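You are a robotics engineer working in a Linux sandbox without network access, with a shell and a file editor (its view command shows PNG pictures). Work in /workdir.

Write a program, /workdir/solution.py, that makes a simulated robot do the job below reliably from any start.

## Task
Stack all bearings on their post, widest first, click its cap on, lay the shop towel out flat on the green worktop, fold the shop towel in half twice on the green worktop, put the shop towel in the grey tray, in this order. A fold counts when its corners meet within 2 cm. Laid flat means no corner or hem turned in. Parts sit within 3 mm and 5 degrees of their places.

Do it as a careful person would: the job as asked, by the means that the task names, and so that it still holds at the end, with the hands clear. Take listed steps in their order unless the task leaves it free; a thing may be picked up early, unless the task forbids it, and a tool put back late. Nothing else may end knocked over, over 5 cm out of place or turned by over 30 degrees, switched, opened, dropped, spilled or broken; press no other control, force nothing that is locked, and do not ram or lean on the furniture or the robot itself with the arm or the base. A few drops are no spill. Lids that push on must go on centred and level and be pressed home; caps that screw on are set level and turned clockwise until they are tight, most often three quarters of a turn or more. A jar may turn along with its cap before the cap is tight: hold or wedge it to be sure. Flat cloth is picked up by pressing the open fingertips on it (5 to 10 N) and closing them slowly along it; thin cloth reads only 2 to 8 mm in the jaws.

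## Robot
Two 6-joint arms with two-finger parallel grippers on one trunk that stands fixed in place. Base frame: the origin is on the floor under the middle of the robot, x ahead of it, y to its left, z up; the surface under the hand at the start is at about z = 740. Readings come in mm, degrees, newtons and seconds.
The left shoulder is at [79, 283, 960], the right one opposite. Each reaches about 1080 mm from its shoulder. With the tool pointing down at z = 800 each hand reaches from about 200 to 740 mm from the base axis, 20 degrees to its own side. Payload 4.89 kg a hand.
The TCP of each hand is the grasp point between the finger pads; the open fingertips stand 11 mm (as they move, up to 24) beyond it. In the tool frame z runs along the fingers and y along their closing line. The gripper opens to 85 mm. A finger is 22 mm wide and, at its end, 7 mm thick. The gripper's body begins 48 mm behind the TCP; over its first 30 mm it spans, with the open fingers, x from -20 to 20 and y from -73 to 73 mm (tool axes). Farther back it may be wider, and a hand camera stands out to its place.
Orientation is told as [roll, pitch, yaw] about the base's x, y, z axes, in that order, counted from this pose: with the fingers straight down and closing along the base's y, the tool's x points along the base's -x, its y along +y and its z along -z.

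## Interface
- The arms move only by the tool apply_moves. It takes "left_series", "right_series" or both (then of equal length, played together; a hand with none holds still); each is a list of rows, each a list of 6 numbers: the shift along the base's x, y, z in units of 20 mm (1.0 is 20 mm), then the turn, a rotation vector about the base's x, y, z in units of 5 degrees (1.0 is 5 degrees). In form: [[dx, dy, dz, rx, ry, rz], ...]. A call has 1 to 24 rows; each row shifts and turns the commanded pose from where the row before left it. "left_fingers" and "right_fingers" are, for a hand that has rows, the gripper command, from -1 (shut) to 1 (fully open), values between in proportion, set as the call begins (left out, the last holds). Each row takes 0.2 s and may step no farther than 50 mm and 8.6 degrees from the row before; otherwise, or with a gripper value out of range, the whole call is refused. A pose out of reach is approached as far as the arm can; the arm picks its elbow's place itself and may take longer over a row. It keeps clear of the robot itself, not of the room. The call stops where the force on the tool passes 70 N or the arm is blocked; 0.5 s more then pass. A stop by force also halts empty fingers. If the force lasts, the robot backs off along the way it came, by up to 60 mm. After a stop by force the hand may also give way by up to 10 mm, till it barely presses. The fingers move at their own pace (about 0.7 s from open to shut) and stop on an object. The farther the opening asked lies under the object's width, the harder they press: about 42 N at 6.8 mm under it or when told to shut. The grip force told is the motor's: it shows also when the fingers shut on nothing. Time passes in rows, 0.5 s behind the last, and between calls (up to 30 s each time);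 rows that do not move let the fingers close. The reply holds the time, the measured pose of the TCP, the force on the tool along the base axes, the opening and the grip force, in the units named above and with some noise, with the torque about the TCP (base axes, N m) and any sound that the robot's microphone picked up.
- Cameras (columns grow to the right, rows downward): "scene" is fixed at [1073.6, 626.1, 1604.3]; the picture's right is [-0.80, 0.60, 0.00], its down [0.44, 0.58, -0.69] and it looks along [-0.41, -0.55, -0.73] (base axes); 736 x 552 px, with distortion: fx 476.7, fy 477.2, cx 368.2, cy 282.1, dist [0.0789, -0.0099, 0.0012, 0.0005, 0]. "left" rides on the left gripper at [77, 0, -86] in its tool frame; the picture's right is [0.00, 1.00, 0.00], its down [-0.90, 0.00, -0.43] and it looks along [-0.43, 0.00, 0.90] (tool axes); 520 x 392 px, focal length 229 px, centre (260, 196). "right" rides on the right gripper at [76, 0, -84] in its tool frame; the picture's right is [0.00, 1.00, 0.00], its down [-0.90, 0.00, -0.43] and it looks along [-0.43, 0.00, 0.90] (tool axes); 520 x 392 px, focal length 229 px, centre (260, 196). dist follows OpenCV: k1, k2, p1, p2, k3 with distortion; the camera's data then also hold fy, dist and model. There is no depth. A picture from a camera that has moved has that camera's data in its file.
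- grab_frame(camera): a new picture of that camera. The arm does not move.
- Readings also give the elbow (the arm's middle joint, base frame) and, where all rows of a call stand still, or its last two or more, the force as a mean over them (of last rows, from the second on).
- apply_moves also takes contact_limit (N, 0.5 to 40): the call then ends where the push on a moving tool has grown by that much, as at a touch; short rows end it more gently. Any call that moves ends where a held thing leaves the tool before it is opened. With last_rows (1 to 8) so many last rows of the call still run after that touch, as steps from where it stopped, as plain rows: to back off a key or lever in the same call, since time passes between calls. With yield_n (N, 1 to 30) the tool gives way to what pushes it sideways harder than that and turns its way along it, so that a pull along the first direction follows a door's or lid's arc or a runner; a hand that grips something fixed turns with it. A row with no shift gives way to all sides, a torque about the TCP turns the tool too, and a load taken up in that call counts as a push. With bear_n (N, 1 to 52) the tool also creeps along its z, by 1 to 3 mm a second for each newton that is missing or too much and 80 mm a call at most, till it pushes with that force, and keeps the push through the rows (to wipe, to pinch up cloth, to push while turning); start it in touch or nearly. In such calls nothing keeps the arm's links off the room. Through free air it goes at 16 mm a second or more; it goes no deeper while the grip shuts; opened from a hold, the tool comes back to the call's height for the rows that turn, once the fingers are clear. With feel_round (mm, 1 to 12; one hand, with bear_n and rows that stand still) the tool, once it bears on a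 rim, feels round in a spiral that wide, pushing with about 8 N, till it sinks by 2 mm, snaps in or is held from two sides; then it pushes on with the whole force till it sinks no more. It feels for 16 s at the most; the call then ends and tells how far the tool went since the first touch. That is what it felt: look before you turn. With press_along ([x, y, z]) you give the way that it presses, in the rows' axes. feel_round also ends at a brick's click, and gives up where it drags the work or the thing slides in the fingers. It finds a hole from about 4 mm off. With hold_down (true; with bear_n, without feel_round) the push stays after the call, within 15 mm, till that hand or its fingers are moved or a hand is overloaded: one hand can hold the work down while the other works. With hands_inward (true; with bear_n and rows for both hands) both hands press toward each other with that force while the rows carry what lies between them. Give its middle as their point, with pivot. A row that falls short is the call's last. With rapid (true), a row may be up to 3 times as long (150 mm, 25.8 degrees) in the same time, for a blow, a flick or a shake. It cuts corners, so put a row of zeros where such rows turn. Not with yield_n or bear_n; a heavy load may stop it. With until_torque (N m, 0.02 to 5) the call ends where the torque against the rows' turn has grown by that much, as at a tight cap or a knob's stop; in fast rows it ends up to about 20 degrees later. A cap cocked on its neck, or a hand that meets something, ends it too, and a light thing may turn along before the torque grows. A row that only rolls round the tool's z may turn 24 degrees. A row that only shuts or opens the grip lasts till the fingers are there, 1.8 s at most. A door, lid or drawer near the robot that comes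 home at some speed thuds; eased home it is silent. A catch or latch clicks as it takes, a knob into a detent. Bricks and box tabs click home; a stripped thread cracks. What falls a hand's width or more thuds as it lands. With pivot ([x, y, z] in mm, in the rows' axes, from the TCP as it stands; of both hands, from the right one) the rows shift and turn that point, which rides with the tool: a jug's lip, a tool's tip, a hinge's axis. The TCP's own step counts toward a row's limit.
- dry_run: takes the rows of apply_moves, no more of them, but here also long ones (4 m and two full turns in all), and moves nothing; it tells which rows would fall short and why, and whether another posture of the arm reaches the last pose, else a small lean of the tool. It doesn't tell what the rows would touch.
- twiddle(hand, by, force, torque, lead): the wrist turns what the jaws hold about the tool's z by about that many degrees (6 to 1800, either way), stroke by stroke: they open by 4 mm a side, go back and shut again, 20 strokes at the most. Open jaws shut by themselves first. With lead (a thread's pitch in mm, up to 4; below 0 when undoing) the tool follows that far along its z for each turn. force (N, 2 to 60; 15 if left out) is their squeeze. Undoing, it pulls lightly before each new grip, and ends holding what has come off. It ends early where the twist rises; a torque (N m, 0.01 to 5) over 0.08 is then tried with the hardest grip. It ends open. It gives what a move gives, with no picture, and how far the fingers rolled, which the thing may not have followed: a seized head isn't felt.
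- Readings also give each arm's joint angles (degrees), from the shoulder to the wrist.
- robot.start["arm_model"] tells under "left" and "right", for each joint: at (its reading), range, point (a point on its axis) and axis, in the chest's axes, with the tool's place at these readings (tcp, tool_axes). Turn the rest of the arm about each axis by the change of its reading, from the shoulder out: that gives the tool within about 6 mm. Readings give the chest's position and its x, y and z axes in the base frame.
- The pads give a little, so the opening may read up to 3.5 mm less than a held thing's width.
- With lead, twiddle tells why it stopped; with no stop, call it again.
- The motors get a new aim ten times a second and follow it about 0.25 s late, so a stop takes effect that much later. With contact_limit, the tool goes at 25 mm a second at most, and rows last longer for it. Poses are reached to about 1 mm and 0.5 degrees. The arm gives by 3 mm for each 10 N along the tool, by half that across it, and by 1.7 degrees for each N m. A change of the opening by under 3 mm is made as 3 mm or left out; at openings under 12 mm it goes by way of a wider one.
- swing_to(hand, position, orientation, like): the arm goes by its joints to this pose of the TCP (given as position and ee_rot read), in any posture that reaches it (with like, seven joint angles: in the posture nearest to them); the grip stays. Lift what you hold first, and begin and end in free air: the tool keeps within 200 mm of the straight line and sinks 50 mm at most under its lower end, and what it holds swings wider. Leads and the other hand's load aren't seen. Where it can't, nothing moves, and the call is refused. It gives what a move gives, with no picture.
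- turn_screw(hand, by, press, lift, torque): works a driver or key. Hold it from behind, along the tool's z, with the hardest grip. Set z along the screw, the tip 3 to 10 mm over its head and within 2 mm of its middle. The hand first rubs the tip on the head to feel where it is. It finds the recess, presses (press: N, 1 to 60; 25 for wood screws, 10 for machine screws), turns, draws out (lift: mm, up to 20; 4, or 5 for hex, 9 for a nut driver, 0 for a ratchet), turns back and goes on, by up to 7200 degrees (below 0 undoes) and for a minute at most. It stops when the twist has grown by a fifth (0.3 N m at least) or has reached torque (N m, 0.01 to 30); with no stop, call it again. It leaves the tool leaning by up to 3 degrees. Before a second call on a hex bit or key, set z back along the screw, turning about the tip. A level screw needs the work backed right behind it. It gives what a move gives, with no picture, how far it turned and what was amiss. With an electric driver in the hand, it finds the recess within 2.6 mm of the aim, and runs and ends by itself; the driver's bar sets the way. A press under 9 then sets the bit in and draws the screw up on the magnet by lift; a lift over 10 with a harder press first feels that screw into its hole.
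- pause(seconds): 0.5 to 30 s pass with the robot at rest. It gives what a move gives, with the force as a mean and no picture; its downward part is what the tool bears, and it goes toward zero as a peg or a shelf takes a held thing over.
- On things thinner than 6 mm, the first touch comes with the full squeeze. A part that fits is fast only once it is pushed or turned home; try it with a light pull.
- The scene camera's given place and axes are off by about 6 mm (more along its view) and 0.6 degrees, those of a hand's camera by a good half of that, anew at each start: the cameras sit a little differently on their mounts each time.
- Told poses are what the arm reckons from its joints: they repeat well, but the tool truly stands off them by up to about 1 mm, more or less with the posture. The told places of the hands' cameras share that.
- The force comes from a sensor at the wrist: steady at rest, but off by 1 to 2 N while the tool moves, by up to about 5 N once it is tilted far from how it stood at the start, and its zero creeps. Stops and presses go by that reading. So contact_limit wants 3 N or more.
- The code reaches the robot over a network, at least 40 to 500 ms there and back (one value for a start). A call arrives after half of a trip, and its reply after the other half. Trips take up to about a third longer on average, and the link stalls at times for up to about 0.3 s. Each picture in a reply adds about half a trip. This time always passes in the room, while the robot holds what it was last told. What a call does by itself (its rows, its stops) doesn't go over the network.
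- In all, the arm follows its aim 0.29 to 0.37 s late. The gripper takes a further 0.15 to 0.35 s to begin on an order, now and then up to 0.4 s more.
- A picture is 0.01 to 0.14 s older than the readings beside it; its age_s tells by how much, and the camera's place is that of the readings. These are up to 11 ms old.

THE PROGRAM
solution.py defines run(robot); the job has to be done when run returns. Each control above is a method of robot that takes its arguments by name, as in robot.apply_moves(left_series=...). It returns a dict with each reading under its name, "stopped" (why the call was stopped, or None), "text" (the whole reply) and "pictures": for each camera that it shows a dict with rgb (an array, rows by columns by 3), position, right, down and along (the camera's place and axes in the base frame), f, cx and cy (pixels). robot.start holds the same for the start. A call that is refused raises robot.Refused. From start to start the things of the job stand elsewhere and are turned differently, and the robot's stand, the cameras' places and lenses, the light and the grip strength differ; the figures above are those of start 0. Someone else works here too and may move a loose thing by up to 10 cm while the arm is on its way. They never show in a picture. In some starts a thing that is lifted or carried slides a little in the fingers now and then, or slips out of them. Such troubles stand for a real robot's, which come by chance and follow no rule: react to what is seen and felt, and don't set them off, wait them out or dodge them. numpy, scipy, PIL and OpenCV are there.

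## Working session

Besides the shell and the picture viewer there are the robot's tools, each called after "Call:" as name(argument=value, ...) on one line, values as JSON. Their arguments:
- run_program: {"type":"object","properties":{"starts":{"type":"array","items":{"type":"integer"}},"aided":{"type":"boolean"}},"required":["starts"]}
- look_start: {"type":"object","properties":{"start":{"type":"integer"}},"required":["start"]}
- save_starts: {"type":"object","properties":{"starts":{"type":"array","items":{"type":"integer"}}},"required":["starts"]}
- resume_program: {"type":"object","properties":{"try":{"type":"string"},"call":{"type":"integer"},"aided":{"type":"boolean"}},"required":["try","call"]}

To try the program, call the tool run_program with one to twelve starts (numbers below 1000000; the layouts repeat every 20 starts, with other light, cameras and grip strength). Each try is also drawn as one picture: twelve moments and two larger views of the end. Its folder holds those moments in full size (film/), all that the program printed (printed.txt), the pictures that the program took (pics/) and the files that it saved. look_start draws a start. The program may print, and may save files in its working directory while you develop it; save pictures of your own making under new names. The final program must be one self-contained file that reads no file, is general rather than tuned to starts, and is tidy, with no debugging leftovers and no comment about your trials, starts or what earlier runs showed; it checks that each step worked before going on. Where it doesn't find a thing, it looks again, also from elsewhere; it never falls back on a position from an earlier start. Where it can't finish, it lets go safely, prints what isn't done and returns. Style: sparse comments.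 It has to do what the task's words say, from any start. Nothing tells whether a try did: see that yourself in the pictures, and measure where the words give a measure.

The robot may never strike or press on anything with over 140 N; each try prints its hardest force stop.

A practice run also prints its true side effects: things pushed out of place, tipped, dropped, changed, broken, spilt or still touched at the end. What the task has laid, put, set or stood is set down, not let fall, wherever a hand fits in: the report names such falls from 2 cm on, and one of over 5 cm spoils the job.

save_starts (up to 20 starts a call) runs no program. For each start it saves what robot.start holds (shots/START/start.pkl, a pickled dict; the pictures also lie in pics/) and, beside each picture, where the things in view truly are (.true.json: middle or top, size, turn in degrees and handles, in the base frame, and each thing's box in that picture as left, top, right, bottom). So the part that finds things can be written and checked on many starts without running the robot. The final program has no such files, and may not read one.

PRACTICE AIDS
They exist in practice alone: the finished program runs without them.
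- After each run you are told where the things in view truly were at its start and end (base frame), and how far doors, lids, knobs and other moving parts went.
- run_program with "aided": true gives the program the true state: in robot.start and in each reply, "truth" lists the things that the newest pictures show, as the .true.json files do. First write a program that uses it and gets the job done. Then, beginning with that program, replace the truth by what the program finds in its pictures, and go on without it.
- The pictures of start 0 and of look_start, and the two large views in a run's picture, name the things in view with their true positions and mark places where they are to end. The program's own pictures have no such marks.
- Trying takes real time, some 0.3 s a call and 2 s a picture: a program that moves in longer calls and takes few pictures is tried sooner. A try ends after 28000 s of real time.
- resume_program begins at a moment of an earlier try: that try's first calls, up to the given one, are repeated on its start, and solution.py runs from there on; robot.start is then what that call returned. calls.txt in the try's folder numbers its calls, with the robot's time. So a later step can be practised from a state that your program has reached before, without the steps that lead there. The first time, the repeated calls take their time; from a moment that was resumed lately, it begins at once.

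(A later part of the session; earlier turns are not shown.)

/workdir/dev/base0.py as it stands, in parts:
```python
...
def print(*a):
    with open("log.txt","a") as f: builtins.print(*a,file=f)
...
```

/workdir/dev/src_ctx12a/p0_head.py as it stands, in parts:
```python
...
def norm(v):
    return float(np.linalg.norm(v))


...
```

```bash
cd /workdir && for s in 60 62 65 66 68 70 73 74; do echo "== $s"; awk '/^FLAT/{p=1} p' runs/035_start$s/log.txt | grep -vE "^      mv|dry:|hands meet" | awk '/^QUARTER/{exit} {print}' | cut -c1-260; done
```

```text
== 60
FLAT 166.3 1798227368.69
fold 1 far [(-43, 20), (47, 20)]
   TRUE seen [[831, 39, 741], [439, 34, 741], [452, -361, 741], [835, -344, 741]] 0.98 750.0
   seen (array([828.8,  41.8]), array([ 0.5, -2.5]), 5, array([818.7,  31.5, 890.5]), 37.6) (array([ 839.4, -353.7]), array([-2.5,  0.5]), 11, array([ 828.9, -344.3,  890.3]), 38.1) [-0.5  0.1  0.2]
   TRUE pinched [[809, 18, 750], [440, 35, 741], [456, -358, 741], [827, -333, 742]] 0.98 762.0
   tips [804.9  20.7 749.5] [ 816.4 -330.3  750. ] 1.5 1.5 [ 0.2 -0.6 -0.5]
   TRUE seen [[521, 8, 793], [439, 35, 741], [461, -359, 741], [532, -319, 785]] 0.54 805.0
   seen (array([435.2,  34.5]), array([ nan, -3.5]), 4, array([525. ,  12.3, 792.8]), 1.5) (array([ 442.4, -366.2]), array([nan, 9.5]), 7, array([ 532.6, -339.5,  793. ]), 1.5) [-0.4 -0.5 -0.3]
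   TRUE landed [[450, 8, 762], [439, 36, 741], [454, -356, 741], [462, -321, 759]] 0.49 773.0
   landed (array([435.2,  34.5]), array([454.1,  11.9, 761.7]), 1.5) (array([ 442.4, -366.2]), array([ 460.6, -343. ,  761.4]), 1.5) [ 0.  -1.2  0.6]
   tray [ 601.5 -552.     6.1] 20.12 [ 602.3 -551.5] 19.87 [ 602.3 -551.5] 19.87 False
   TRUE survey [[418, 18, 746], [439, 36, 741], [455, -357, 741], [449, -343, 763]] 0.51 763.0
survey 5 209.1 0.5 0.95 [400. 194. 398. 206.] [24.2 14.3  2.1  5. ] [ 528.5 -159.8] 2.2 18.78
GAPS fold1 [ 27.  28. 363. 377. 380. 393.] 0.51
   ends (array([435.2,  34.5]), array([419.9,  37.1]), array([414.1,  32.1]), 14) (array([ 442.4, -366.2]), array([ 434.6, -362.6]), array([ 435.7, -366.6]), 24)
HALF True
slide [ 528.5 -159.8] [ 648.5 -159.8] [625. -53.] 87.8 11.47
   tray [ 601.5 -552.     6.1] 19.1 [ 602.9 -554.9] 20.13 [ 602.9 -554.9] 20.13 False
   TRUE survey [[443, -162, 746], [427, -138, 741], [821, -137, 741], [806, -142, 763]] 0.51 763.0
survey 6 232.8 0.51 0.96 [204. 400. 202. 401.] [14.1  3.2  0.  19.2] [627.  -60.5] 0.0 26.43
GAPS slid [ 27.  29. 364. 379. 380. 394.] 0.51
fold 2 far [(135, 20), (44, 20)]
   TRUE seen [[443, -162, 746], [427, -138, 741], [821, -137, 741], [806, -142, 763]] 0.51 763.0
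   seen (array([826.,  40.]), array([-0.5, -4.5]), 0, array([813.2,  27.6, 889. ]), 40.0) (array([ 826., -162.]), array([-1.5,  1.5]), 19, array([ 813.1, -150.2,  889.2]), 40.0) [ 0.5 -0.2 -1.2]
   TRUE pinched [[444, -160, 745], [428, -136, 741], [820, -136, 741], [803, -137, 771]] 0.49 771.0
   tips [800.8  19.1 750.1] [ 800.9 -136.1  749.6] 2.4 1.5 [ 0.2  0.3 -0.1]
   TRUE seen [[444, -160, 745], [428, -136, 741], [569, -129, 747], [518, -142, 783]] 0.29 783.0
   seen (array([426.,  42.]), array([ 3.5, -3.5]), 3, array([521.2,  18.9, 763.2]), 2.4) (array([ 424.5, -162.1]), None, 14, array([ 520.1, -138.5,  764. ]), 1.5) [-0.3  0.2  0.4]
   TRUE landed [[442, -162, 744], [427, -138, 741], [504, -130, 747], [449, -145, 782]] 0.26 785.0
   landed (array([429.5,  42. ]), array([454. ,  18.9, 762.7]), 2.4) (array([ 428. , -162.1]), array([ 453.5, -139.4,  762.4]), 1.5) [ 0.8 -1.3  0.2]
   tray [ 601.5 -552.     6.1] 18.0 [ 602.3 -555.4] 19.95 [ 602.3 -555.4] 19.95 False
   TRUE survey [[442, -162, 744], [428, -138, 741], [502, -131, 748], [432, -152, 742]] 0.26 784.0
survey 7 278.5 0.26 0.87 [205. 196. 207. 200.] [12.   2.3  7.   6.6] [526.3 -42. ] 2.79 -3.85
GAPS fold2 [14. 15. 28. 68. 73. 75.] 0.26
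   ends (array([429.5,  42. ]), array([425. ,  42.4]), array([422.2,  59.2]), 2) (array([ 428. , -162.1]), array([ 430.7, -163. ]), array([ 435.8, -142.8]), 12)
== 62
FLAT 171.7 1798227282.35
fold 1 far [(-44, 20), (46, 20)]
   TRUE seen [[826, -287, 745], [434, -291, 741], [433, 103, 747], [813, 96, 754]] 0.97 754.0
   seen (array([820. , 106.3]), array([-0.5, -2.5]), 8, array([808.2,  95. , 890. ]), 38.4) (array([ 829. , -291.9]), array([-1.5,  0.5]), 6, array([ 818.5, -281.4,  889.9]), 38.4) [ 0.1  0.5 -0.1]
   TRUE pinched [[805, -269, 751], [435, -293, 741], [433, 103, 747], [798, 82, 768]] 0.96 768.0
   tips [796.2  85.8 751. ] [ 805.3 -268.2  750. ] 1.7 1.7 [ 0.2  0.9 -0.1]
   TRUE seen [[537, -270, 743], [437, -293, 741], [429, 102, 747], [512, 87, 809]] 0.58 809.0
   seen (array([430.2, 109.8]), array([nan,  5.]), 6, array([518.1,  87.2, 793.5]), 1.7) (array([ 433. , -290.1]), array([ nan, -1.5]), 2, array([ 522.3, -268.3,  793.4]), 0.0) [0.9 0.1 0. ]
   TRUE landed [[536, -279, 743], [437, -293, 741], [426, 102, 748], [442, 89, 776]] 0.5 785.0
   landed (array([430.2, 109.8]), array([448.9,  87.6, 760.5]), 1.7) (array([ 433. , -290.1]), array([ 452.1, -268.9,  761. ]), 0.0) [1.1 0.  0.4]
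   tray [ 513.6 -452.9  172.6] 19.9 [ 514.9 -453.2] 19.71 [ 514.9 -453.2] 19.71 False
   TRUE survey [[536, -279, 743], [437, -293, 741], [425, 102, 747], [433, 95, 746]] 0.5 783.0
survey 5 227.3 0.49 0.95 [391. 194. 408. 198.] [ 1.1  0.  10.6 11.4] [527.9 -87.3] 3.48 9.1
GAPS fold1 [ 11. 100. 388. 388. 395. 397.] 0.5
   ends (array([430.2, 109.8]), array([424. ,  96.5]), array([429.1, 103.1]), 0) (array([ 433. , -290.1]), array([ 440.9, -294.2]), array([ 435.9, -293.5]), 1)
HALF True
slide [527.9 -87.3] [ 707.9 -102.3] [625.  -12.9] 86.52 26.37
   tray [ 513.6 -452.9  172.6] 19.94 [ 513.  -454.2] 20.06 [ 513.  -454.2] 20.06 False
   TRUE survey [[817, -23, 743], [825, -121, 741], [429, -112, 742], [435, -100, 743]] 0.5 782.0
survey 6 254.1 0.49 0.97 [201. 396. 190. 394.] [0.3 1.9 4.9 1.2] [628.1 -20.8] -2.58 38.05
GAPS slid [ 13.  98. 390. 391. 396. 398.] 0.5
fold 2 far [(-47, 20), (44, 20)]
   TRUE seen [[817, -23, 743], [825, -121, 741], [429, -112, 742], [435, -100, 743]] 0.5 782.0
   seen (array([827. ,  68.6]), array([0.5, 3.5]), 5, array([814. ,  56.8, 889.6]), 40.3) (array([ 824.3, -120.9]), array([-1.5, -2.5]), 1, array([ 812.2, -110. ,  891.4]), 40.3) [-0.1  0.6  0.2]
   TRUE pinched [[815, -26, 743], [799, -97, 751], [429, -112, 742], [435, -100, 743]] 0.48 777.0
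   tips [799.2  40.5 753.5] [798.6 -97.7 750.5] 2.8 1.7 [0.4 0.2 0.1]
   TRUE seen [[571, -20, 756], [523, -85, 764], [428, -112, 742], [434, -100, 743]] 0.29 783.0
   seen (array([431.7,  88.3]), array([ nan, -1.5]), 2, array([524.8,  54.8, 763.8]), 2.8) (array([ 430. , -112.4]), array([ nan, -0.5]), 0, array([524.1, -86.2, 763. ]), 1.7) [ 1.1 -0.1  0.2]
   TRUE landed [[511, -14, 755], [453, -82, 763], [428, -113, 742], [433, -102, 743]] 0.25 781.0
   landed (array([431.7,  88.3]), array([456.3,  57.2, 762.6]), 2.8) (array([ 430. , -112.4]), array([454.4, -83.6, 762.1]), 1.7) [0.7 0.6 0.4]
   tray [ 513.6 -452.9  172.6] 19.58 [ 513.5 -454.2] 19.8 [ 513.5 -454.2] 19.8 False
   TRUE survey [[513, -14, 753], [445, -94, 755], [428, -113, 742], [433, -102, 743]] 0.25 775.0
survey 7 313.8 0.26 0.89 [204. 201. 203. 193.] [0.  4.3 0.  5.2] [527.   -7.3] 0.0 24.44
GAPS fold2 [ 12.  19.  29. 105. 119. 131.] 0.25
   ends (array([431.7,  88.3]), array([423.5,  88.6]), array([433.8,  83.2]), 4) (array([ 430. , -112.4]), array([ 438.3, -115. ]), array([ 441.2, -112.1]), 0)
== 65
FLAT 231.2 1798227466.15
fold 1 far [(-43, 20), (48, 20)]
   TRUE seen [[831, -298, 741], [814, 86, 751], [421, 83, 741], [443, -310, 741]] 0.99 751.0
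   seen (array([820.9,  95.5]), array([-0.5, -1.5]), 6, array([809.5,  83.6, 889.1]), 38.5) (array([ 834.9, -299.3]), array([ 2.5, -1.5]), 5, array([ 823.5, -289.2,  889.6]), 38.5) [ 0.8 -0.4  0.6]
   TRUE pinched [[806, -277, 749], [798, 73, 759], [423, 83, 741], [443, -310, 741]] 0.99 760.0
   tips [797.9  73.7 752. ] [ 805.8 -278.8  749.5] 1.5 1.5 [ 0.7 -0.4  0.7]
   TRUE seen [[525, -285, 793], [511, 68, 801], [423, 83, 741], [443, -310, 741]] 0.56 802.0
   seen (array([420.6,  85.4]), array([nan, 0.5]), 3, array([512.8,  66.5, 793.8]), 1.5) (array([ 439.1, -311.1]), array([ nan, -4.5]), 6, array([ 526.9, -287.3,  792.8]), 1.5) [ 0.3 -0.7  1.4]
   TRUE landed [[455, -288, 761], [438, 67, 767], [422, 83, 741], [442, -311, 741]] 0.5 771.0
   landed (array([420.6,  85.4]), array([439.8,  65.4, 760.8]), 1.5) (array([ 439.1, -311.1]), array([ 456.2, -289.6,  761.3]), 1.5) [ 0.1 -0.8  1.6]
   tray [ 450.  -506.9   63.8] 19.62 [ 449.5 -506.3] 19.44 [ 449.5 -506.3] 19.44 False
   TRUE survey [[441, -304, 757], [423, 76, 743], [422, 83, 741], [441, -312, 741]] 0.5 757.0
survey 6 277.4 0.49 0.97 [402. 196. 402. 193.] [5.8 3.5 1.3 1.3] [ 528.2 -113.6] 0.7 31.56
GAPS fold1 [  7.  18. 381. 388. 388. 395.] 0.5
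   ends (array([420.6,  85.4]), array([424. ,  84.7]), array([424. ,  84.7]), 4) (array([ 439.1, -311.1]), array([ 433.4, -317.6]), array([ 433.5, -319.6]), 6)
HALF True
slide [ 528.2 -113.6] [ 528.2 -113.6] [625.  -13.9] 89.3 6.95
   tray [ 450.  -506.9   63.8] 20.19 [ 451.2 -506.7] 20.35 [ 451.2 -506.7] 20.35 False
   TRUE survey [[815, -105, 756], [432, -118, 743], [426, -121, 741], [820, -107, 741]] 0.51 756.0
survey 7 299.9 0.5 0.98 [199. 401. 197. 399.] [3.1 2.6 2.5 7.3] [623.9 -15.4] 1.45 43.25
GAPS slid [  7.  16. 383. 388. 390. 394.] 0.51
fold 2 far [(-44, 20), (46, 20)]
   TRUE seen [[815, -105, 756], [432, -118, 743], [426, -121, 741], [820, -107, 741]] 0.51 756.0
   seen (array([821.5,  86.6]), array([ 0.5, -2.5]), 2, array([809.2,  74.6, 889.6]), 39.5) (array([ 825.8, -110.1]), array([ 1.5, -1.5]), 7, array([814.5, -99.6, 891.5]), 40.0) [0.4 0.1 1.3]
   TRUE pinched [[794, -91, 773], [433, -118, 743], [426, -121, 741], [797, -86, 751]] 0.5 773.0
   tips [796.3  63.7 752.5] [796.9 -86.5 750.7] 2.5 2.8 [ 0.4 -1.3  0.5]
   TRUE seen [[523, -103, 785], [433, -118, 743], [426, -121, 741], [519, -93, 763]] 0.29 785.0
   seen (array([420.9,  77.4]), array([ nan, -0.5]), 3, array([515.8,  56.8, 763.2]), 2.5) (array([ 426.6, -121.5]), array([ nan, -4.5]), 3, array([520.2, -95.1, 763.2]), 2.8) [ 0.6 -1.3  1.6]
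   TRUE landed [[451, -108, 785], [432, -117, 743], [426, -120, 741], [450, -97, 764]] 0.25 785.0
   landed (array([420.9,  77.4]), array([446.7,  55.4, 762.5]), 2.5) (array([ 426.6, -121.5]), array([451. , -98.5, 763.7]), 2.8) [-0.2 -2.   2.2]
   tray [ 450.  -506.9   63.8] 18.86 [ 450.8 -506.3] 18.91 [ 450.8 -506.3] 18.91 False
   TRUE survey [[418, -129, 741], [432, -118, 742], [426, -121, 741], [439, -105, 760]] 0.27 765.0
survey 8 348.9 0.26 0.95 [210. 197. 208. 202.] [4.4 6.9 9.3 4. ] [514.3 -23.8] 1.74 42.07
GAPS fold2 [ 7. 11. 18. 23. 28. 37.] 0.27
   ends (array([420.9,  77.4]), array([420. ,  78.2]), array([419.3,  65.2]), 7) (array([ 426.6, -121.5]), array([ 412., -132.]), array([ 420.9, -136.6]), 4)
== 66
FLAT 142.1 1798227287.18
fold 1 far [(-46, 20), (44, 20)]
   TRUE seen [[820, -407, 742], [429, -409, 741], [432, -12, 741], [822, -28, 754]] 0.98 754.0
   seen (array([827.1, -17.3]), array([-0.5,  0.5]), 6, array([815.7, -28.2, 889.9]), 38.0) (array([ 821. , -415.1]), array([-1.5,  1.5]), 7, array([ 810.5, -403.5,  889.1]), 38.4) [-0.5  0.5  0.4]
   TRUE pinched [[803, -386, 767], [430, -408, 741], [433, -12, 741], [804, -41, 768]] 0.97 768.0
   tips [802.5 -40.2 750.8] [ 798.4 -389.4  750.5] 1.6 2.0 [-0.2  0.3 -0.1]
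   TRUE seen [[511, -387, 809], [429, -408, 741], [433, -12, 741], [515, -35, 810]] 0.54 810.0
   seen (array([429.8, -11.8]), array([nan, 3.5]), 2, array([519.1, -36.2, 792.6]), 1.6) (array([ 427. , -410.1]), array([nan, 4.5]), 4, array([ 516.9, -388.2,  792.7]), 2.4) [ 0.5 -0.1  0. ]
   TRUE landed [[440, -387, 777], [425, -408, 741], [433, -12, 741], [443, -33, 778]] 0.46 778.0
   landed (array([429.8, -11.8]), array([448. , -35.4, 762. ]), 1.6) (array([ 427. , -410.1]), array([ 446.8, -386.6,  761.7]), 2.4) [ 0.5 -0.4  0.6]
   tray [ 465.7 -617.7   75.5] 19.95 [ 465.7 -616.1] 19.36 [ 465.7 -616.1] 19.36 False
   TRUE survey [[408, -406, 741], [425, -408, 741], [433, -12, 741], [429, -23, 742]] 0.49 766.0
survey 4 190.6 0.48 0.95 [394. 185. 391. 203.] [7.6 3.9 3.8 3.5] [ 513.3 -213.1] -1.36 40.49
GAPS fold1 [ 12.  17. 384. 385. 395. 396.] 0.49
   ends (array([429.8, -11.8]), array([427.2, -16.8]), array([425.2, -17.9]), 4) (array([ 427. , -410.1]), array([ 406.9, -409.8]), array([ 404.9, -409.8]), 8)
HALF True
slide [ 513.3 -213.1] [ 513.3 -213.1] [ 625.  -114.7] 91.36 7.45
   tray [ 465.7 -617.7   75.5] 18.37 [ 464.9 -621. ] 19.55 [ 464.9 -621. ] 19.55 False
   TRUE survey [[820, -216, 741], [820, -201, 741], [421, -199, 741], [432, -202, 742]] 0.5 760.0
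survey 5 216.1 0.49 0.96 [183. 397. 199. 403.] [3.2 4.8 0.  6.3] [ 623.3 -116.8] -0.27 42.43
GAPS slid [ 11.  15. 388. 388. 399. 399.] 0.5
fold 2 far [(-44, 20), (45, 20)]
   TRUE seen [[820, -216, 741], [820, -201, 741], [421, -199, 741], [432, -202, 742]] 0.5 760.0
   seen (array([820.5, -17.9]), array([-0.5,  4.5]), 0, array([808.4, -30.3, 890.1]), 40.0) (array([ 826.2, -217.3]), array([-1.5,  0.5]), 6, array([ 814. , -205.6,  890.7]), 40.0) [0.1 0.9 0.2]
   TRUE pinched [[798, -195, 751], [813, -198, 741], [421, -199, 741], [432, -202, 742]] 0.48 767.0
   tips [795.8 -47.1 751.6] [ 801.3 -191.4  750.7] 3.6 2.0 [0.5 0.4 0.1]
   TRUE seen [[522, -191, 764], [644, -122, 766], [421, -199, 741], [432, -202, 742]] 0.29 781.0
   seen (array([423. , -21.4]), None, 5, array([517.8, -40. , 763.8]), 3.6) (array([ 423., -204.]), None, 3, array([ 518.7, -188. ,  763. ]), 1.6) [ 0.7 -0.7  0.6]
   TRUE landed [[451, -190, 764], [573, -122, 758], [421, -200, 741], [430, -206, 742]] 0.25 779.0
   landed (array([423. , -21.4]), array([448.5, -37.9, 762.8]), 3.6) (array([ 423., -204.]), array([ 447.8, -187.3,  763. ]), 1.6) [ 0.9 -1.6  0.4]
   tray [ 465.7 -617.7   75.5] 17.91 [ 466.1 -621.1] 18.91 [ 466.1 -621.1] 18.91 False
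   TRUE survey [[417, -197, 755], [573, -122, 757], [421, -200, 741], [431, -206, 743]] 0.26 772.0
survey 6 268.9 0.24 0.95 [178. 205. 198. 205.] [ 6.4 10.3  5.8 12. ] [ 517.5 -113.4] 2.33 40.53
GAPS fold2 [ 12.  15.  21. 166. 172. 173.] 0.26
   ends (array([423. , -21.4]), array([409.7, -26.2]), array([402.2, -16.6]), 10) (array([ 423., -204.]), array([ 421.3, -204. ]), array([ 414.9, -210. ]), 6)
== 68
FLAT 157.7 1798227299.06
fold 1 far [(132, 20), (43, 20)]
   TRUE seen [[830, -342, 750], [443, -331, 744], [453, 63, 752], [835, 38, 754]] 0.98 754.0
   seen (array([842.6,  47.7]), array([-2.5,  1.5]), 6, array([831.2,  38.4, 891.1]), 38.4) (array([ 836.2, -347.2]), array([1.5, 1.5]), 3, array([ 825.3, -336.2,  889.8]), 37.9) [ 0.3 -0.5  0.2]
   TRUE pinched [[813, -320, 761], [443, -331, 744], [453, 63, 751], [816, 29, 765]] 0.97 765.0
   tips [819.1  24.6 750.5] [ 810.6 -321.8  751.1] 2.8 1.5 [ 0.5 -0.8  0.8]
   TRUE seen [[527, -308, 803], [443, -331, 744], [453, 62, 753], [541, 44, 808]] 0.52 808.0
   seen (array([451.7,  67.3]), array([-1.5,  2.5]), 2, array([539.8,  38.6, 792.9]), 2.8) (array([ 441.5, -329.2]), array([ nan, -2.5]), 3, array([ 531.2, -308.8,  793.5]), 1.5) [ 0.8 -4.3 -0.3]
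   TRUE landed [[455, -307, 771], [443, -331, 744], [452, 62, 754], [468, 50, 776]] 0.49 776.0
   landed (array([450.2,  67.4]), array([468.3,  43.3, 761.1]), 2.8) (array([ 440. , -329.2]), array([ 459.9, -307.3,  761.2]), 1.5) [ 1.  -2.9  0.4]
   tray [ 557.2 -566.9   62.8] 19.58 [ 556.9 -568.1] 19.57 [ 556.9 -568.1] 19.57 False
   TRUE survey [[437, -320, 743], [443, -331, 741], [450, 64, 741], [453, 61, 743]] 0.5 757.0
survey 4 216.7 0.5 0.97 [397. 197. 400. 196.] [2.6 7.  0.  4.2] [ 541.6 -135. ] -1.3 9.65
GAPS fold1 [  5.  13. 381. 384. 392. 395.] 0.5
   ends (array([450.2,  67.4]), array([444.9,  65.3]), array([443.9,  68.3]), 7) (array([ 440. , -329.2]), array([ 438.5, -331.2]), array([ 434.5, -332. ]), 3)
HALF True
slide [ 541.6 -135. ] [ 601.6 -165. ] [625.  -65.9] 91.3 14.28
   tray [ 557.2 -566.9   62.8] 18.31 [ 557.  -568.8] 18.39 [ 557.  -568.8] 18.39 False
   TRUE survey [[813, -167, 743], [823, -162, 741], [427, -165, 741], [431, -160, 743]] 0.49 754.0
survey 5 242.9 0.49 0.98 [197. 397. 194. 394.] [4.3 0.7 1.3 2.4] [627.5 -69.4] 0.0 44.58
GAPS slid [  7.  11. 382. 386. 392. 396.] 0.49
fold 2 far [(-45, 20), (45, 20)]
   TRUE seen [[813, -167, 743], [823, -162, 741], [427, -165, 741], [431, -160, 743]] 0.49 754.0
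   seen (array([824.7,  30.1]), array([1.5, 1.5]), 1, array([812.8,  17.4, 889.8]), 39.6) (array([ 822.4, -164.2]), array([2.5, 0.5]), 2, array([ 810.6, -152.8,  890.3]), 40.7) [ 0.6 -0.4  1. ]
   TRUE pinched [[789, -147, 776], [796, -137, 752], [427, -165, 741], [431, -160, 743]] 0.48 776.0
   tips [795.2   4.  751.6] [ 793.  -138.8  751.6] 2.8 3.6 [ 0.6 -1.4  1.1]
   TRUE seen [[521, -149, 789], [518, -138, 764], [427, -165, 741], [431, -160, 743]] 0.29 789.0
   seen (array([428. ,  27.9]), array([ nan, -0.5]), 1, array([521.8,   2.7, 764.5]), 3.2) (array([ 428. , -168.9]), array([ nan, -2.5]), 4, array([ 520.5, -141.7,  764.4]), 3.6) [ 0.7 -1.2 -0.6]
   TRUE landed [[451, -153, 787], [450, -140, 763], [427, -165, 741], [431, -160, 743]] 0.25 787.0
   landed (array([428. ,  27.9]), array([453. ,   2.9, 762.1]), 3.2) (array([ 428. , -168.9]), array([ 453.1, -143.4,  763. ]), 3.6) [ 0.6 -1.8 -0.1]
   tray [ 557.2 -566.9   62.8] 18.62 [ 557.8 -569.4] 18.8 [ 557.8 -569.4] 18.8 False
   TRUE survey [[422, -169, 758], [441, -147, 763], [427, -165, 741], [430, -162, 742]] 0.26 763.0
survey 6 302.6 0.26 0.96 [204. 196. 203. 205.] [6.1 2.9 4.5 2.4] [521.5 -70.4] 0.0 42.23
GAPS fold2 [ 4. 18. 19. 28. 29. 32.] 0.26
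   ends (array([428. ,  27.9]), array([429.1,  30.2]), array([429.1,  28.2]), 3) (array([ 428. , -168.9]), array([ 414.7, -173.5]), array([ 420.6, -174.5]), 6)
== 70
FLAT 266.4 1798227762.57
fold 1 far [(135, 20), (46, 20)]
   TRUE seen [[424, 39, 749], [440, -354, 749], [821, -342, 750], [819, 42, 741]] 0.98 751.0
   seen (array([818.7,  44.8]), array([2.5, 2.5]), 2, array([807.3,  33.3, 889.7]), 38.4) (array([ 824.6, -350.2]), array([0.5, 0.5]), 3, array([ 813.4, -340.2,  890. ]), 37.9) [0.3 0.  0.2]
   TRUE pinched [[425, 38, 749], [440, -353, 749], [805, -321, 762], [792, 18, 750]] 0.97 764.0
   tips [791.2  18.8 750. ] [ 798.4 -327.1  749.8] 2.4 1.9 [ 0.1 -0.4 -0.4]
   TRUE seen [[425, 38, 749], [440, -353, 749], [515, -326, 805], [510, 16, 794]] 0.55 806.0
   seen (array([423. ,  40.3]), array([-1.5,  0.5]), 2, array([512. ,  18.4, 793.6]), 2.4) (array([ 436.6, -354.6]), array([nan, 6.5]), 4, array([ 523. , -330.5,  793.1]), 1.9) [ 0.6 -0.1 -0.2]
   TRUE landed [[424, 37, 750], [439, -353, 750], [443, -328, 772], [439, 16, 761]] 0.51 773.0
   landed (array([421.5,  40.3]), array([440.6,  17.9, 760.8]), 2.4) (array([ 435.1, -354.6]), array([ 452.7, -331.3,  761. ]), 1.9) [-0.1  0.2 -0.3]
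   tray [ 568.1 -521.2   84.3] 19.86 [ 569.7 -518.3] 19.41 [ 569.7 -518.3] 19.41 False
   TRUE survey [[424, 39, 747], [434, -354, 744], [431, -349, 748], [429, 25, 756]] 0.51 756.0
survey 7 313.6 0.48 0.96 [390. 202. 396. 193.] [4.6 9.1 3.8 1.6] [ 522.  -151.8] 1.83 21.24
GAPS fold1 [  7.  17. 374. 379. 388. 393.] 0.51
   ends (array([421.5,  40.3]), array([414.8,  37.2]), array([410. ,  34.9]), 9) (array([ 435.1, -354.6]), array([ 429.3, -352.4]), array([ 422.6, -358.5]), 5)
HALF True
slide [ 522.  -151.8] [ 702.  -166.8] [625.  -66.2] 88.17 15.37
   tray [ 568.1 -521.2   84.3] 21.02 [ 568.9 -521.3] 21.08 [ 568.9 -521.3] 21.08 False
   TRUE survey [[432, -162, 747], [824, -163, 744], [820, -164, 747], [447, -154, 755]] 0.51 755.0
survey 8 340.4 0.49 0.98 [200. 402. 194. 394.] [5.6 3.5 2.5 4. ] [629.5 -66.7] 0.0 40.88
GAPS slid [  5.  19. 373. 377. 388. 392.] 0.51
fold 2 far [(-46, 20), (45, 20)]
   TRUE seen [[432, -162, 747], [824, -163, 744], [820, -164, 747], [447, -154, 755]] 0.51 755.0
   seen (array([830.4,  29.8]), array([0.5, 0.5]), 2, array([817.4,  18.1, 890.4]), 40.1) (array([ 828.4, -164.2]), array([0.5, 0.5]), 4, array([ 816. , -152.1,  889.4]), 40.3) [ 0.1 -0.3  0.2]
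   TRUE pinched [[432, -161, 747], [799, -141, 751], [793, -148, 773], [447, -154, 755]] 0.49 773.0
   tips [803.4   5.  751.8] [ 800.5 -138.4  750.7] 2.9 2.9 [ 0.2 -0.6 -0.1]
   TRUE seen [[432, -161, 747], [528, -140, 763], [532, -151, 786], [447, -154, 755]] 0.29 786.0
   seen (array([428.5,  32.8]), array([nan, 2.5]), 4, array([524.2,   5. , 764.3]), 2.9) (array([ 434.3, -167.3]), array([nan, 3.5]), 6, array([ 526.6, -139. ,  763.7]), 2.9) [ 0.1 -2.3  0. ]
   TRUE landed [[432, -161, 747], [460, -140, 762], [462, -154, 783], [447, -154, 755]] 0.25 783.0
   landed (array([428.5,  32.8]), array([453.9,   6.5, 762.5]), 2.9) (array([ 434.3, -167.3]), array([ 458.2, -140.1,  762. ]), 2.9) [-0.3 -2.6 -0.1]
   tray [ 568.1 -521.2   84.3] 19.87 [ 569.3 -521.3] 20.04 [ 569.3 -521.3] 20.04 False
   TRUE survey [[431, -161, 743], [451, -147, 761], [430, -164, 767], [445, -155, 754]] 0.26 767.0
survey 9 391.2 0.24 0.97 [193. 198. 192. 209.] [9.9 8.6 4.7 3.8] [519.4 -65.8] 0.91 43.32
GAPS fold2 [12. 19. 22. 24. 28. 30.] 0.26
   ends (array([428.5,  32.8]), array([423.8,  28.6]), array([423.9,  28.6]), 9) (array([ 434.3, -167.3]), array([ 413.8, -163.9]), array([ 426.7, -160.6]), 10)
== 73
FLAT 165.8 1798227406.86
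fold 1 far [(-44, 20), (46, 20)]
   TRUE seen [[831, -416, 741], [822, -33, 743], [427, -45, 741], [443, -432, 743]] 0.98 750.0
   seen (array([822. , -28.8]), array([-0.5, -0.5]), 3, array([810.4, -40. , 889.4]), 37.9) (array([ 826.4, -421.7]), array([-2.5,  0.5]), 5, array([ 815.2, -411.2,  890.3]), 38.4) [ 0.4 -0.8  0. ]
   TRUE pinched [[807, -395, 751], [800, -53, 755], [428, -46, 741], [446, -432, 744]] 0.97 767.0
   tips [798.2 -51.8 750.3] [ 804.  -397.2  750.4] 2.4 2.9 [ 0.2 -0.3 -0.2]
   TRUE seen [[522, -405, 793], [514, -64, 797], [428, -46, 741], [446, -432, 744]] 0.54 809.0
   seen (array([427.7, -44. ]), array([nan, 4.5]), 1, array([517.3, -62.3, 792.6]), 2.4) (array([ 436.9, -433.6]), array([ nan, -0.5]), 6, array([ 524.8, -408.7,  792.7]), 2.9) [ 0.6 -0.6  0.5]
   TRUE landed [[452, -408, 762], [443, -65, 766], [428, -46, 741], [445, -433, 744]] 0.49 777.0
   landed (array([427.7, -44. ]), array([446.7, -63.7, 761.3]), 2.4) (array([ 436.9, -433.6]), array([ 454.6, -411.7,  761.4]), 2.9) [ 1.  -1.1  0.1]
   tray [ 542.9 -629.5    5.2] 19.44 [ 539.6 -629.3] 20.18 [ 539.6 -629.3] 20.18 False
   TRUE survey [[422, -429, 750], [422, -63, 754], [427, -46, 741], [443, -436, 741]] 0.49 758.0
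survey 5 207.5 0.48 0.92 [386. 198. 391. 192.] [ 7.1 12.5  3.1  2.6] [ 522.5 -237.7] 0.0 57.33
GAPS fold1 [ 22.  24. 366. 374. 383. 390.] 0.49
   ends (array([427.7, -44. ]), array([415.5, -50.1]), array([412.7, -51.2]), 13) (array([ 436.9, -433.6]), array([ 423.2, -436.1]), array([ 414.4, -431.6]), 7)
HALF True
slide [ 522.5 -237.7] [ 582.5 -207.7] [ 625.  -115.5] 90.0 8.43
   tray [ 542.9 -629.5    5.2] 17.89 [ 539.5 -629.9] 18.74 [ 539.5 -629.9] 18.74 False
   TRUE survey [[819, -215, 752], [448, -219, 754], [431, -213, 741], [824, -196, 741]] 0.5 759.0
survey 6 229.2 0.49 0.94 [198. 392. 191. 395.] [14.6  0.5  0.   3.2] [ 624.6 -118.6] 1.46 40.69
GAPS slid [ 22.  23. 371. 377. 388. 393.] 0.5
fold 2 far [(-45, 20), (46, 20)]
   TRUE seen [[819, -215, 752], [448, -219, 754], [431, -213, 741], [824, -196, 741]] 0.5 759.0
   seen (array([816.8, -19.4]), array([-0.5,  4.5]), 0, array([803.6, -31.2, 889.9]), 40.3) (array([ 823.1, -210.6]), array([-0.5,  3.5]), 3, array([ 811.3, -199.4,  890.6]), 40.3) [-0.1 -0.7 -0.8]
   TRUE pinched [[798, -182, 769], [448, -219, 754], [431, -213, 741], [808, -181, 748]] 0.48 770.0
   tips [791.  -49.5 750.3] [ 796. -182.  751.] 3.1 2.4 [ 0.  -0.4 -0.4]
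   TRUE seen [[520, -195, 780], [448, -219, 754], [431, -213, 741], [527, -180, 766]] 0.29 783.0
   seen (array([425.2, -29.8]), array([nan, 7.5]), 1, array([518.8, -56.9, 763.4]), 3.1) (array([ 428.8, -227.6]), array([nan, 0.5]), 15, array([ 521.4, -192.6,  763.9]), 2.4) [ 0.7 -1.4 -0.2]
   TRUE landed [[450, -199, 778], [448, -220, 754], [430, -213, 741], [459, -183, 766]] 0.25 782.0
   landed (array([425.2, -29.8]), array([450.5, -58.7, 762.5]), 3.1) (array([ 428.8, -227.6]), array([ 453.5, -195.4,  762.3]), 2.4) [ 1.4 -1.2  0.3]
   tray [ 542.9 -629.5    5.2] 18.41 [ 539.5 -630.5] 19.58 [ 539.5 -630.5] 19.58 False
   TRUE survey [[428, -222, 746], [447, -222, 753], [430, -213, 741], [452, -198, 757]] 0.26 771.0
survey 7 270.3 0.25 0.87 [193. 194. 195. 207.] [10.1  1.   2.5  0. ] [ 522.7 -133.5] 3.93 45.57
GAPS fold2 [10. 20. 23. 25. 31. 36.] 0.26
   ends (array([425.2, -29.8]), array([427.1, -34.4]), array([408.2, -63.1]), 1) (array([ 428.8, -227.6]), array([ 419.2, -227.4]), array([ 439.5, -214.7]), 10)
== 74
FLAT 145.5 1798227217.54
fold 1 far [(-42, 20), (51, 20)]
   TRUE seen [[827, 24, 741], [435, 1, 741], [459, -393, 749], [845, -357, 741]] 0.99 749.0
   seen (array([827. ,  25.7]), array([-5.5, -2.5]), 5, array([815.7,  14.1, 888.7]), 37.7) (array([ 850.1, -364.6]), array([0.5, 4.5]), 11, array([ 838.8, -356.2,  891. ]), 37.9) [ 0.  -0.6 -0.6]
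   TRUE pinched [[822, 20, 741], [436, 1, 741], [459, -393, 749], [825, -337, 754]] 0.98 769.0
   tips [808.7   4.  749.8] [ 822.4 -338.7  751.2] 0.0 2.4 [ 0.2 -0.4 -0.6]
   tray [ 596.8 -585.6   84.5] 20.7 [ 596.9 -587.3] 20.88 [ 596.9 -587.3] 20.88 False
   TRUE survey [[822, 20, 741], [436, 1, 741], [459, -393, 749], [839, -350, 741]] 0.99 753.0
survey 4 181.1 0.96 0.97 [392. 395. 389. 396.] [ 0.6  2.1  8.6 17.7] [ 641.4 -184.3] 3.96 43.47
fold 1 far [(-43, 20), (51, 20)]
   TRUE seen [[822, 20, 741], [436, 1, 741], [459, -393, 749], [839, -350, 741]] 0.99 753.0
   seen (array([827.1,  23.4]), array([-3.5, -1.5]), 9, array([816.2,  12.2, 890.2]), 38.4) (array([ 852. , -364.6]), array([1.5, 4.5]), 18, array([ 839.7, -354.9,  889.8]), 37.9) [-0.4 -0.2 -0.6]
   TRUE pinched [[806, 2, 750], [436, 1, 741], [459, -393, 749], [826, -336, 753]] 0.98 768.0
   tips [807.    0.6 750.3] [ 823.4 -339.   750.7] 1.9 2.9 [-0.3  0.2 -0.6]
   TRUE seen [[523, -23, 791], [437, 1, 741], [457, -393, 749], [541, -359, 796]] 0.55 810.0
   seen (array([433.1,  -1.3]), array([nan, 1.5]), 2, array([523.6, -19.6, 792.9]), 2.4) (array([ 457.3, -392.4]), array([ nan, -1.5]), 1, array([ 544. , -361.7,  793. ]), 2.9) [ 0.7 -0.2 -0.2]
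   TRUE landed [[453, -28, 759], [437, 1, 741], [456, -393, 749], [471, -364, 764]] 0.5 778.0
   landed (array([433.1,  -1.3]), array([453.8, -24.6, 761.2]), 2.4) (array([ 457.3, -392.4]), array([ 474.6, -366.7,  761.6]), 2.9) [ 0.4 -0.2 -0.8]
   tray [ 596.8 -585.6   84.5] 20.56 [ 597.4 -587. ] 20.66 [ 597.4 -587. ] 20.66 False
   TRUE survey [[435, -16, 758], [437, 2, 741], [454, -393, 744], [472, -367, 754]] 0.5 758.0
survey 5 235.8 0.48 0.96 [390. 203. 395. 194.] [1.6 9.4 4.  1. ] [ 541.6 -193.5] 2.22 44.37
GAPS fold1 [ 25.  33. 353. 371. 378. 395.] 0.5
   ends (array([433.1,  -1.3]), array([430.9,  -4.3]), array([430. ,  -5.4]), 9) (array([ 457.3, -392.4]), array([ 449.5, -393.5]), array([ 448.8, -400.5]), 2)
HALF True
slide [ 541.6 -193.5] [ 601.6 -163.5] [625.  -63.6] 87.78 8.49
   tray [ 596.8 -585.6   84.5] 19.12 [ 597.7 -588.4] 19.57 [ 597.7 -588.4] 19.57 False
   TRUE survey [[435, -166, 753], [425, -164, 741], [822, -160, 744], [797, -140, 754]] 0.5 754.0
survey 6 261.5 0.49 0.97 [200. 398. 192. 394.] [6.5 2.8 1.2 1.2] [623.9 -65.2] 1.66 44.16
GAPS slid [ 16.  34. 363. 373. 387. 397.] 0.5
fold 2 far [(-45, 20), (46, 20)]
   TRUE seen [[435, -166, 753], [425, -164, 741], [822, -160, 744], [797, -140, 754]] 0.5 754.0
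   seen (array([820.8,  32.4]), array([-2.5, -1.5]), 1, array([808.2,  20.3, 889.6]), 40.1) (array([ 823.3, -159.1]), array([0.5, 0.5]), 1, array([ 812.1, -148. ,  890.1]), 40.1) [-0.3  0.1 -0.6]
   TRUE pinched [[436, -167, 753], [427, -165, 741], [795, -135, 753], [794, -136, 762]] 0.48 773.0
   tips [796.4   9.4 750.7] [ 795.6 -134.1  750.9] 2.9 2.9 [ 0.  -0.6 -0.4]
   TRUE seen [[436, -167, 752], [426, -165, 741], [523, -141, 765], [524, -146, 774]] 0.3 785.0
   seen (array([423.1,  28.8]), array([nan, 8.5]), 3, array([519.2,   3.9, 762.7]), 2.9) (array([ 429.7, -171. ]), array([nan, 0.5]), 7, array([ 522.4, -140.8,  763.2]), 2.9) [ 0.6 -0.3 -0.8]
   TRUE landed [[434, -167, 752], [426, -165, 741], [454, -143, 765], [455, -149, 774]] 0.26 785.0
   landed (array([423.1,  28.8]), array([448.7,   2.5, 762.6]), 2.9) (array([ 429.7, -171. ]), array([ 454.1, -143. ,  763.8]), 2.9) [ 0.7 -0.1 -1.1]
   tray [ 596.8 -585.6   84.5] 19.06 [ 597.4 -588.1] 19.39 [ 597.4 -588.1] 19.39 False
   TRUE survey [[431, -167, 746], [426, -165, 741], [445, -148, 753], [439, -156, 746]] 0.26 769.0
survey 7 317.2 0.25 0.89 [195. 194. 198. 199.] [7.3 1.3 9.  0. ] [523.8 -76.9] 1.59 45.74
GAPS fold2 [ 7. 12. 14. 17. 25. 28.] 0.26
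   ends (array([423.1,  28.8]), array([433.1,  24.1]), array([434.9,  20.3]), 1) (array([ 429.7, -171. ]), array([ 421.5, -170.9]), array([ 432.3, -181.4]), 7)
```

```bash
cd /workdir && cat > dev/t_tab.py <<'EOF'
import sys, re, glob, ast, numpy as np
np.set_printoptions(precision=0, suppress=True, linewidth=200)
for d in sorted(sum((glob.glob(f'runs/{r}_start*') for r in sys.argv[1:]), [])):
    L = open(d + '/log.txt').read().split('\n')
    ev = []
    for l in L:
        m = re.match(r'\s+TRUE (\w+) (\[\[.*\]\])', l)
        if m: ev.append((m.group(1), np.array(ast.literal_eval(m.group(2)), float)))
    for i, (t, C) in enumerate(ev):
        if t == 'landed':
            j = max(k for k in range(i) if ev[k][0] == 'pinched')
            pre, pin = ev[j - 1][1], ev[j][1]
            post = [c for t2, c in ev[i + 1:] if t2 == 'survey'][:2]
            if not post: continue
            mv = np.flatnonzero(np.linalg.norm(C - pre, axis=1) > 100)
            D = np.linalg.norm(pre[:, None] - pre, axis=-1) + np.eye(4) * 999
            n = 2 if D.min() < 120 else 1
            print(d[5:], 'fold', n, *[f'| c{k} pre {pre[k,2]-741:3.0f} pin {pin[k,2]-741:3.0f} post {post[0][k,2]-741:3.0f}' for k in mv], '| others', [int(post[0][k,2]-741) for k in range(4) if k not in mv],
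                  'xy', np.sort([np.linalg.norm((post[0][a] - post[0][b])[:2]) for a in range(4) for b in range(a)])[:2 if n == 1 else 6])
EOF
python dev/t_tab.py 030 031 032 035 | sort -k3,3 -s
```

```text
030_start0 fold 1 | c2 pre   0 pin  10 post   7 | c3 pre  12 pin  22 post   4 | others [4, 6] xy [ 6. 17.]
030_start12 fold 1 | c1 pre   0 pin   7 post  16 | c2 pre   5 pin  20 post  18 | others [0, 16] xy [ 7. 23.]
030_start16 fold 1 | c0 pre   0 pin   9 post  11 | c3 pre  19 pin  27 post   2 | others [10, 0] xy [4. 4.]
030_start17 fold 1 | c0 pre   7 pin  32 post   7 | c1 pre  13 pin  32 post   3 | others [0, 4] xy [4. 7.]
030_start2 fold 1 | c1 pre   0 pin   9 post  19 | c2 pre  15 pin  26 post   2 | others [2, 11] xy [15. 31.]
030_start4 fold 1 | c1 pre   0 pin  10 post  23 | c2 pre   8 pin  33 post   7 | others [0, 5] xy [ 8. 17.]
030_start5 fold 1 | c1 pre   6 pin  24 post   8 | c2 pre   0 pin   9 post  17 | others [6, 2] xy [14. 14.]
030_start8 fold 1 | c1 pre   0 pin  10 post  18 | c2 pre   7 pin  24 post  17 | others [9, 11] xy [ 8. 16.]
030_start9 fold 1 | c0 pre   3 pin  32 post   9 | c3 pre  16 pin  28 post   7 | others [6, 6] xy [4. 7.]
031_start0 fold 1 | c0 pre   0 pin   9 post  17 | c3 pre   0 pin   9 post  14 | others [10, 0] xy [ 6. 39.]
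031_start16 fold 1 | c1 pre   0 pin   0 post  22 | c2 pre   0 pin   9 post  15 | others [1, 21] xy [16. 44.]
031_start19 fold 1 | c0 pre   0 pin  10 post  17 | c3 pre  21 pin  32 post   2 | others [3, 8] xy [ 5. 14.]
031_start2 fold 1 | c0 pre   1 pin  20 post   2 | c3 pre  13 pin  26 post   2 | others [0, 2] xy [22. 36.]
031_start4 fold 1 | c1 pre   0 pin   9 post  21 | c2 pre   0 pin   9 post  14 | others [0, 13] xy [ 2. 25.]
031_start5 fold 1 | c0 pre   1 pin   9 post   5 | c3 pre  19 pin  27 post   4 | others [14, 9] xy [ 9. 29.]
031_start8 fold 1 | c2 pre  23 pin  31 post   5 | c3 pre  11 pin  20 post  14 | others [4, 8] xy [23. 29.]
031_start9 fold 1 | c0 pre   0 pin   9 post  13 | c3 pre  19 pin  29 post   2 | others [0, 4] xy [6. 6.]
032_start40 fold 1 | c0 pre   0 pin  12 post  12 | c3 pre   0 pin  11 post  13 | others [12, 0] xy [ 5. 28.]
032_start41 fold 1 | c2 pre   0 pin  11 post   2 | c3 pre  17 pin  30 post   3 | others [1, 15] xy [34. 90.]
032_start42 fold 1 | c0 pre   0 pin   8 post  13 | c3 pre   0 pin  10 post  12 | others [4, 0] xy [16. 33.]
032_start44 fold 1 | c1 pre   0 pin  11 post  11 | c2 pre   4 pin  20 post   7 | others [0, 17] xy [12. 40.]
032_start46 fold 1 | c1 pre   0 pin  11 post  12 | c2 pre   0 pin  13 post   2 | others [3, 16] xy [ 46. 116.]
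032_start47 fold 1 | c1 pre   0 pin  12 post  12 | c2 pre   0 pin  10 post  16 | others [10, 8] xy [30. 44.]
032_start50 fold 1 | c2 pre   5 pin  14 post   2 | c3 pre   1 pin  11 post  12 | others [2, 16] xy [34. 39.]
032_start51 fold 1 | c0 pre  10 pin  17 post   2 | c3 pre  21 pin  29 post  10 | others [0, 13] xy [15. 21.]
032_start54 fold 1 | c0 pre   6 pin  23 post  12 | c3 pre   4 pin  26 post  11 | others [15, 7] xy [ 5. 21.]
032_start58 fold 1 | c0 pre   9 pin  19 post   2 | c1 pre   0 pin  10 post  12 | others [0, 9] xy [29. 37.]
035_start60 fold 1 | c0 pre   0 pin   9 post   5 | c3 pre   0 pin   1 post  22 | others [0, 0] xy [15. 28.]
035_start62 fold 1 | c0 pre   4 pin  10 post   2 | c3 pre  13 pin  27 post   5 | others [0, 6] xy [ 11. 100.]
035_start65 fold 1 | c0 pre   0 pin   8 post  16 | c1 pre  10 pin  18 post   2 | others [0, 0] xy [7. 8.]
035_start66 fold 1 | c0 pre   1 pin  26 post   0 | c3 pre  13 pin  27 post   1 | others [0, 0] xy [12. 17.]
035_start68 fold 1 | c0 pre   9 pin  20 post   2 | c3 pre  13 pin  24 post   2 | others [0, 0] xy [ 4. 13.]
035_start70 fold 1 | c2 pre   9 pin  21 post   7 | c3 pre   0 pin   9 post  15 | others [6, 3] xy [ 6. 15.]
035_start73 fold 1 | c0 pre   0 pin  10 post   9 | c1 pre   2 pin  14 post  13 | others [0, 0] xy [18. 22.]
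035_start74 fold 1 | c0 pre   0 pin   9 post  17 | c3 pre   0 pin  12 post  13 | others [0, 3] xy [18. 32.]
030_start12 fold 2 | c0 pre   0 pin   9 post   7 | c1 pre  14 pin  24 post   9 | others [6, 9] xy [10. 12. 19. 20. 22. 25.]
030_start16 fold 2 | c0 pre   9 pin  20 post   3 | c1 pre   8 pin  19 post   7 | others [0, 1] xy [ 4.  4.  6. 18. 22. 22.]
030_start17 fold 2 | c0 pre   8 pin  32 post   3 | c3 pre   5 pin  18 post   7 | others [3, 0] xy [ 4.  6.  7. 19. 25. 26.]
030_start2 fold 2 | c2 pre   1 pin  13 post   8 | c3 pre  11 pin  18 post  11 | others [2, 16] xy [12. 17. 20. 20. 27. 35.]
030_start4 fold 2 | c2 pre   7 pin  12 post   6 | c3 pre   4 pin  21 post  32 | others [0, 4] xy [ 4. 16. 19. 50. 54. 69.]
030_start5 fold 2 | c2 pre  15 pin  28 post   3 | c3 pre   0 pin   7 post  18 | others [3, 2] xy [ 4.  6.  9. 42. 45. 45.]
030_start8 fold 2 | c2 pre   7 pin  25 post  14 | c3 pre   4 pin  16 post  12 | others [6, 11] xy [ 4.  7.  7. 11. 11. 18.]
030_start9 fold 2 | c0 pre   9 pin  29 post   5 | c1 pre   6 pin  17 post   6 | others [0, 2] xy [ 3.  8. 11. 20. 20. 24.]
031_start16 fold 2 | c0 pre   0 pin  16 post  18 | c1 pre  16 pin  32 post  11 | others [10, 16] xy [ 4. 12. 15. 16. 17. 20.]
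031_start19 fold 2 | c2 pre   2 pin  15 post   7 | c3 pre   0 pin   8 post  21 | others [7, 0] xy [11. 19. 22. 24. 24. 42.]
031_start2 fold 2 | c0 pre   1 pin   0 post   4 | c1 pre   0 pin   9 post  11 | others [1, 2] xy [26. 36. 45. 55. 67. 90.]
031_start4 fold 2 | c0 pre   0 pin   7 post   9 | c1 pre  15 pin  34 post   4 | others [5, 5] xy [ 5.  6. 11. 14. 17. 20.]
031_start5 fold 2 | c2 pre   7 pin  22 post   5 | c3 pre   3 pin   9 post  10 | others [7, 14] xy [  8.  20.  21. 139. 141. 148.]
031_start8 fold 2 | c1 pre   0 pin   4 post  18 | c2 pre   3 pin  25 post  17 | others [2, 6] xy [13. 17. 17. 25. 30. 42.]
031_start9 fold 2 | c2 pre   2 pin   4 post   5 | c3 pre   1 pin  12 post  16 | others [6, 0] xy [ 4.  5. 26. 27. 29. 31.]
032_start40 fold 2 | c0 pre   7 pin  20 post   0 | c1 pre  10 pin  19 post   4 | others [0, 7] xy [12. 18. 18. 20. 32. 37.]
032_start41 fold 2 | c1 pre  14 pin  28 post   2 | c2 pre   2 pin   2 post   2 | others [0, 2] xy [21. 26. 35. 65. 83. 99.]
032_start42 fold 2 | c2 pre   0 pin  10 post  22 | c3 pre  12 pin  23 post  29 | others [9, 0] xy [14. 38. 51. 63. 63. 70.]
032_start44 fold 2 | c0 pre   0 pin   9 post  16 | c1 pre  11 pin  12 post   2 | others [7, 17] xy [ 3. 14. 15. 41. 44. 47.]
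032_start46 fold 2 | c0 pre   2 pin  10 post   4 | c1 pre  11 pin  15 post  18 | others [2, 14] xy [  8. 119. 122. 129. 176. 179.]
032_start47 fold 2 | c0 pre   9 pin  28 post   4 | c1 pre  11 pin   9 post   2 | others [16, 5] xy [25. 32. 32. 32. 58. 63.]
032_start50 fold 2 | c0 pre   2 pin   9 post  12 | c3 pre  11 pin  23 post   2 | others [16, 2] xy [12. 13. 25. 26. 34. 36.]
032_start51 fold 2 | c0 pre   2 pin  20 post   3 | c1 pre   0 pin  10 post  14 | others [3, 2] xy [13. 16. 28. 28. 35. 38.]
032_start54 fold 2 | c2 pre   5 pin  20 post   6 | c3 pre  10 pin  25 post   7 | others [10, 11] xy [ 6. 17. 23. 73. 75. 77.]
032_start58 fold 2 | c1 pre  13 pin  24 post   2 | c2 pre   0 pin  10 post  17 | others [2, 9] xy [22. 23. 31. 32. 35. 42.]
035_start60 fold 2 | c2 pre   0 pin   0 post   7 | c3 pre  22 pin  30 post   1 | others [3, 0] xy [14. 15. 28. 68. 73. 74.]
035_start62 fold 2 | c0 pre   2 pin   2 post  12 | c1 pre   0 pin  10 post  14 | others [1, 2] xy [ 12.  14.  25. 105. 119. 130.]
035_start65 fold 2 | c0 pre  15 pin  32 post   0 | c3 pre   0 pin  10 post  19 | others [1, 0] xy [ 7. 11. 15. 18. 21. 32.]
035_start66 fold 2 | c0 pre   0 pin  10 post  14 | c1 pre   0 pin   0 post  16 | others [0, 2] xy [  5.  12.  17. 165. 171. 173.]
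035_start68 fold 2 | c0 pre   2 pin  35 post  17 | c1 pre   0 pin  11 post  22 | others [0, 1] xy [ 4.  6. 11. 19. 23. 29.]
035_start70 fold 2 | c1 pre   3 pin  10 post  20 | c2 pre   6 pin  32 post  26 | others [2, 13] xy [ 3. 10. 15. 17. 24. 27.]
035_start73 fold 2 | c0 pre  11 pin  28 post   5 | c3 pre   0 pin   7 post  16 | others [12, 0] xy [ 9. 19. 19. 25. 27. 34.]
035_start74 fold 2 | c2 pre   3 pin  12 post  12 | c3 pre  13 pin  21 post   5 | others [5, 0] xy [ 5. 10. 14. 16. 24. 25.]
```

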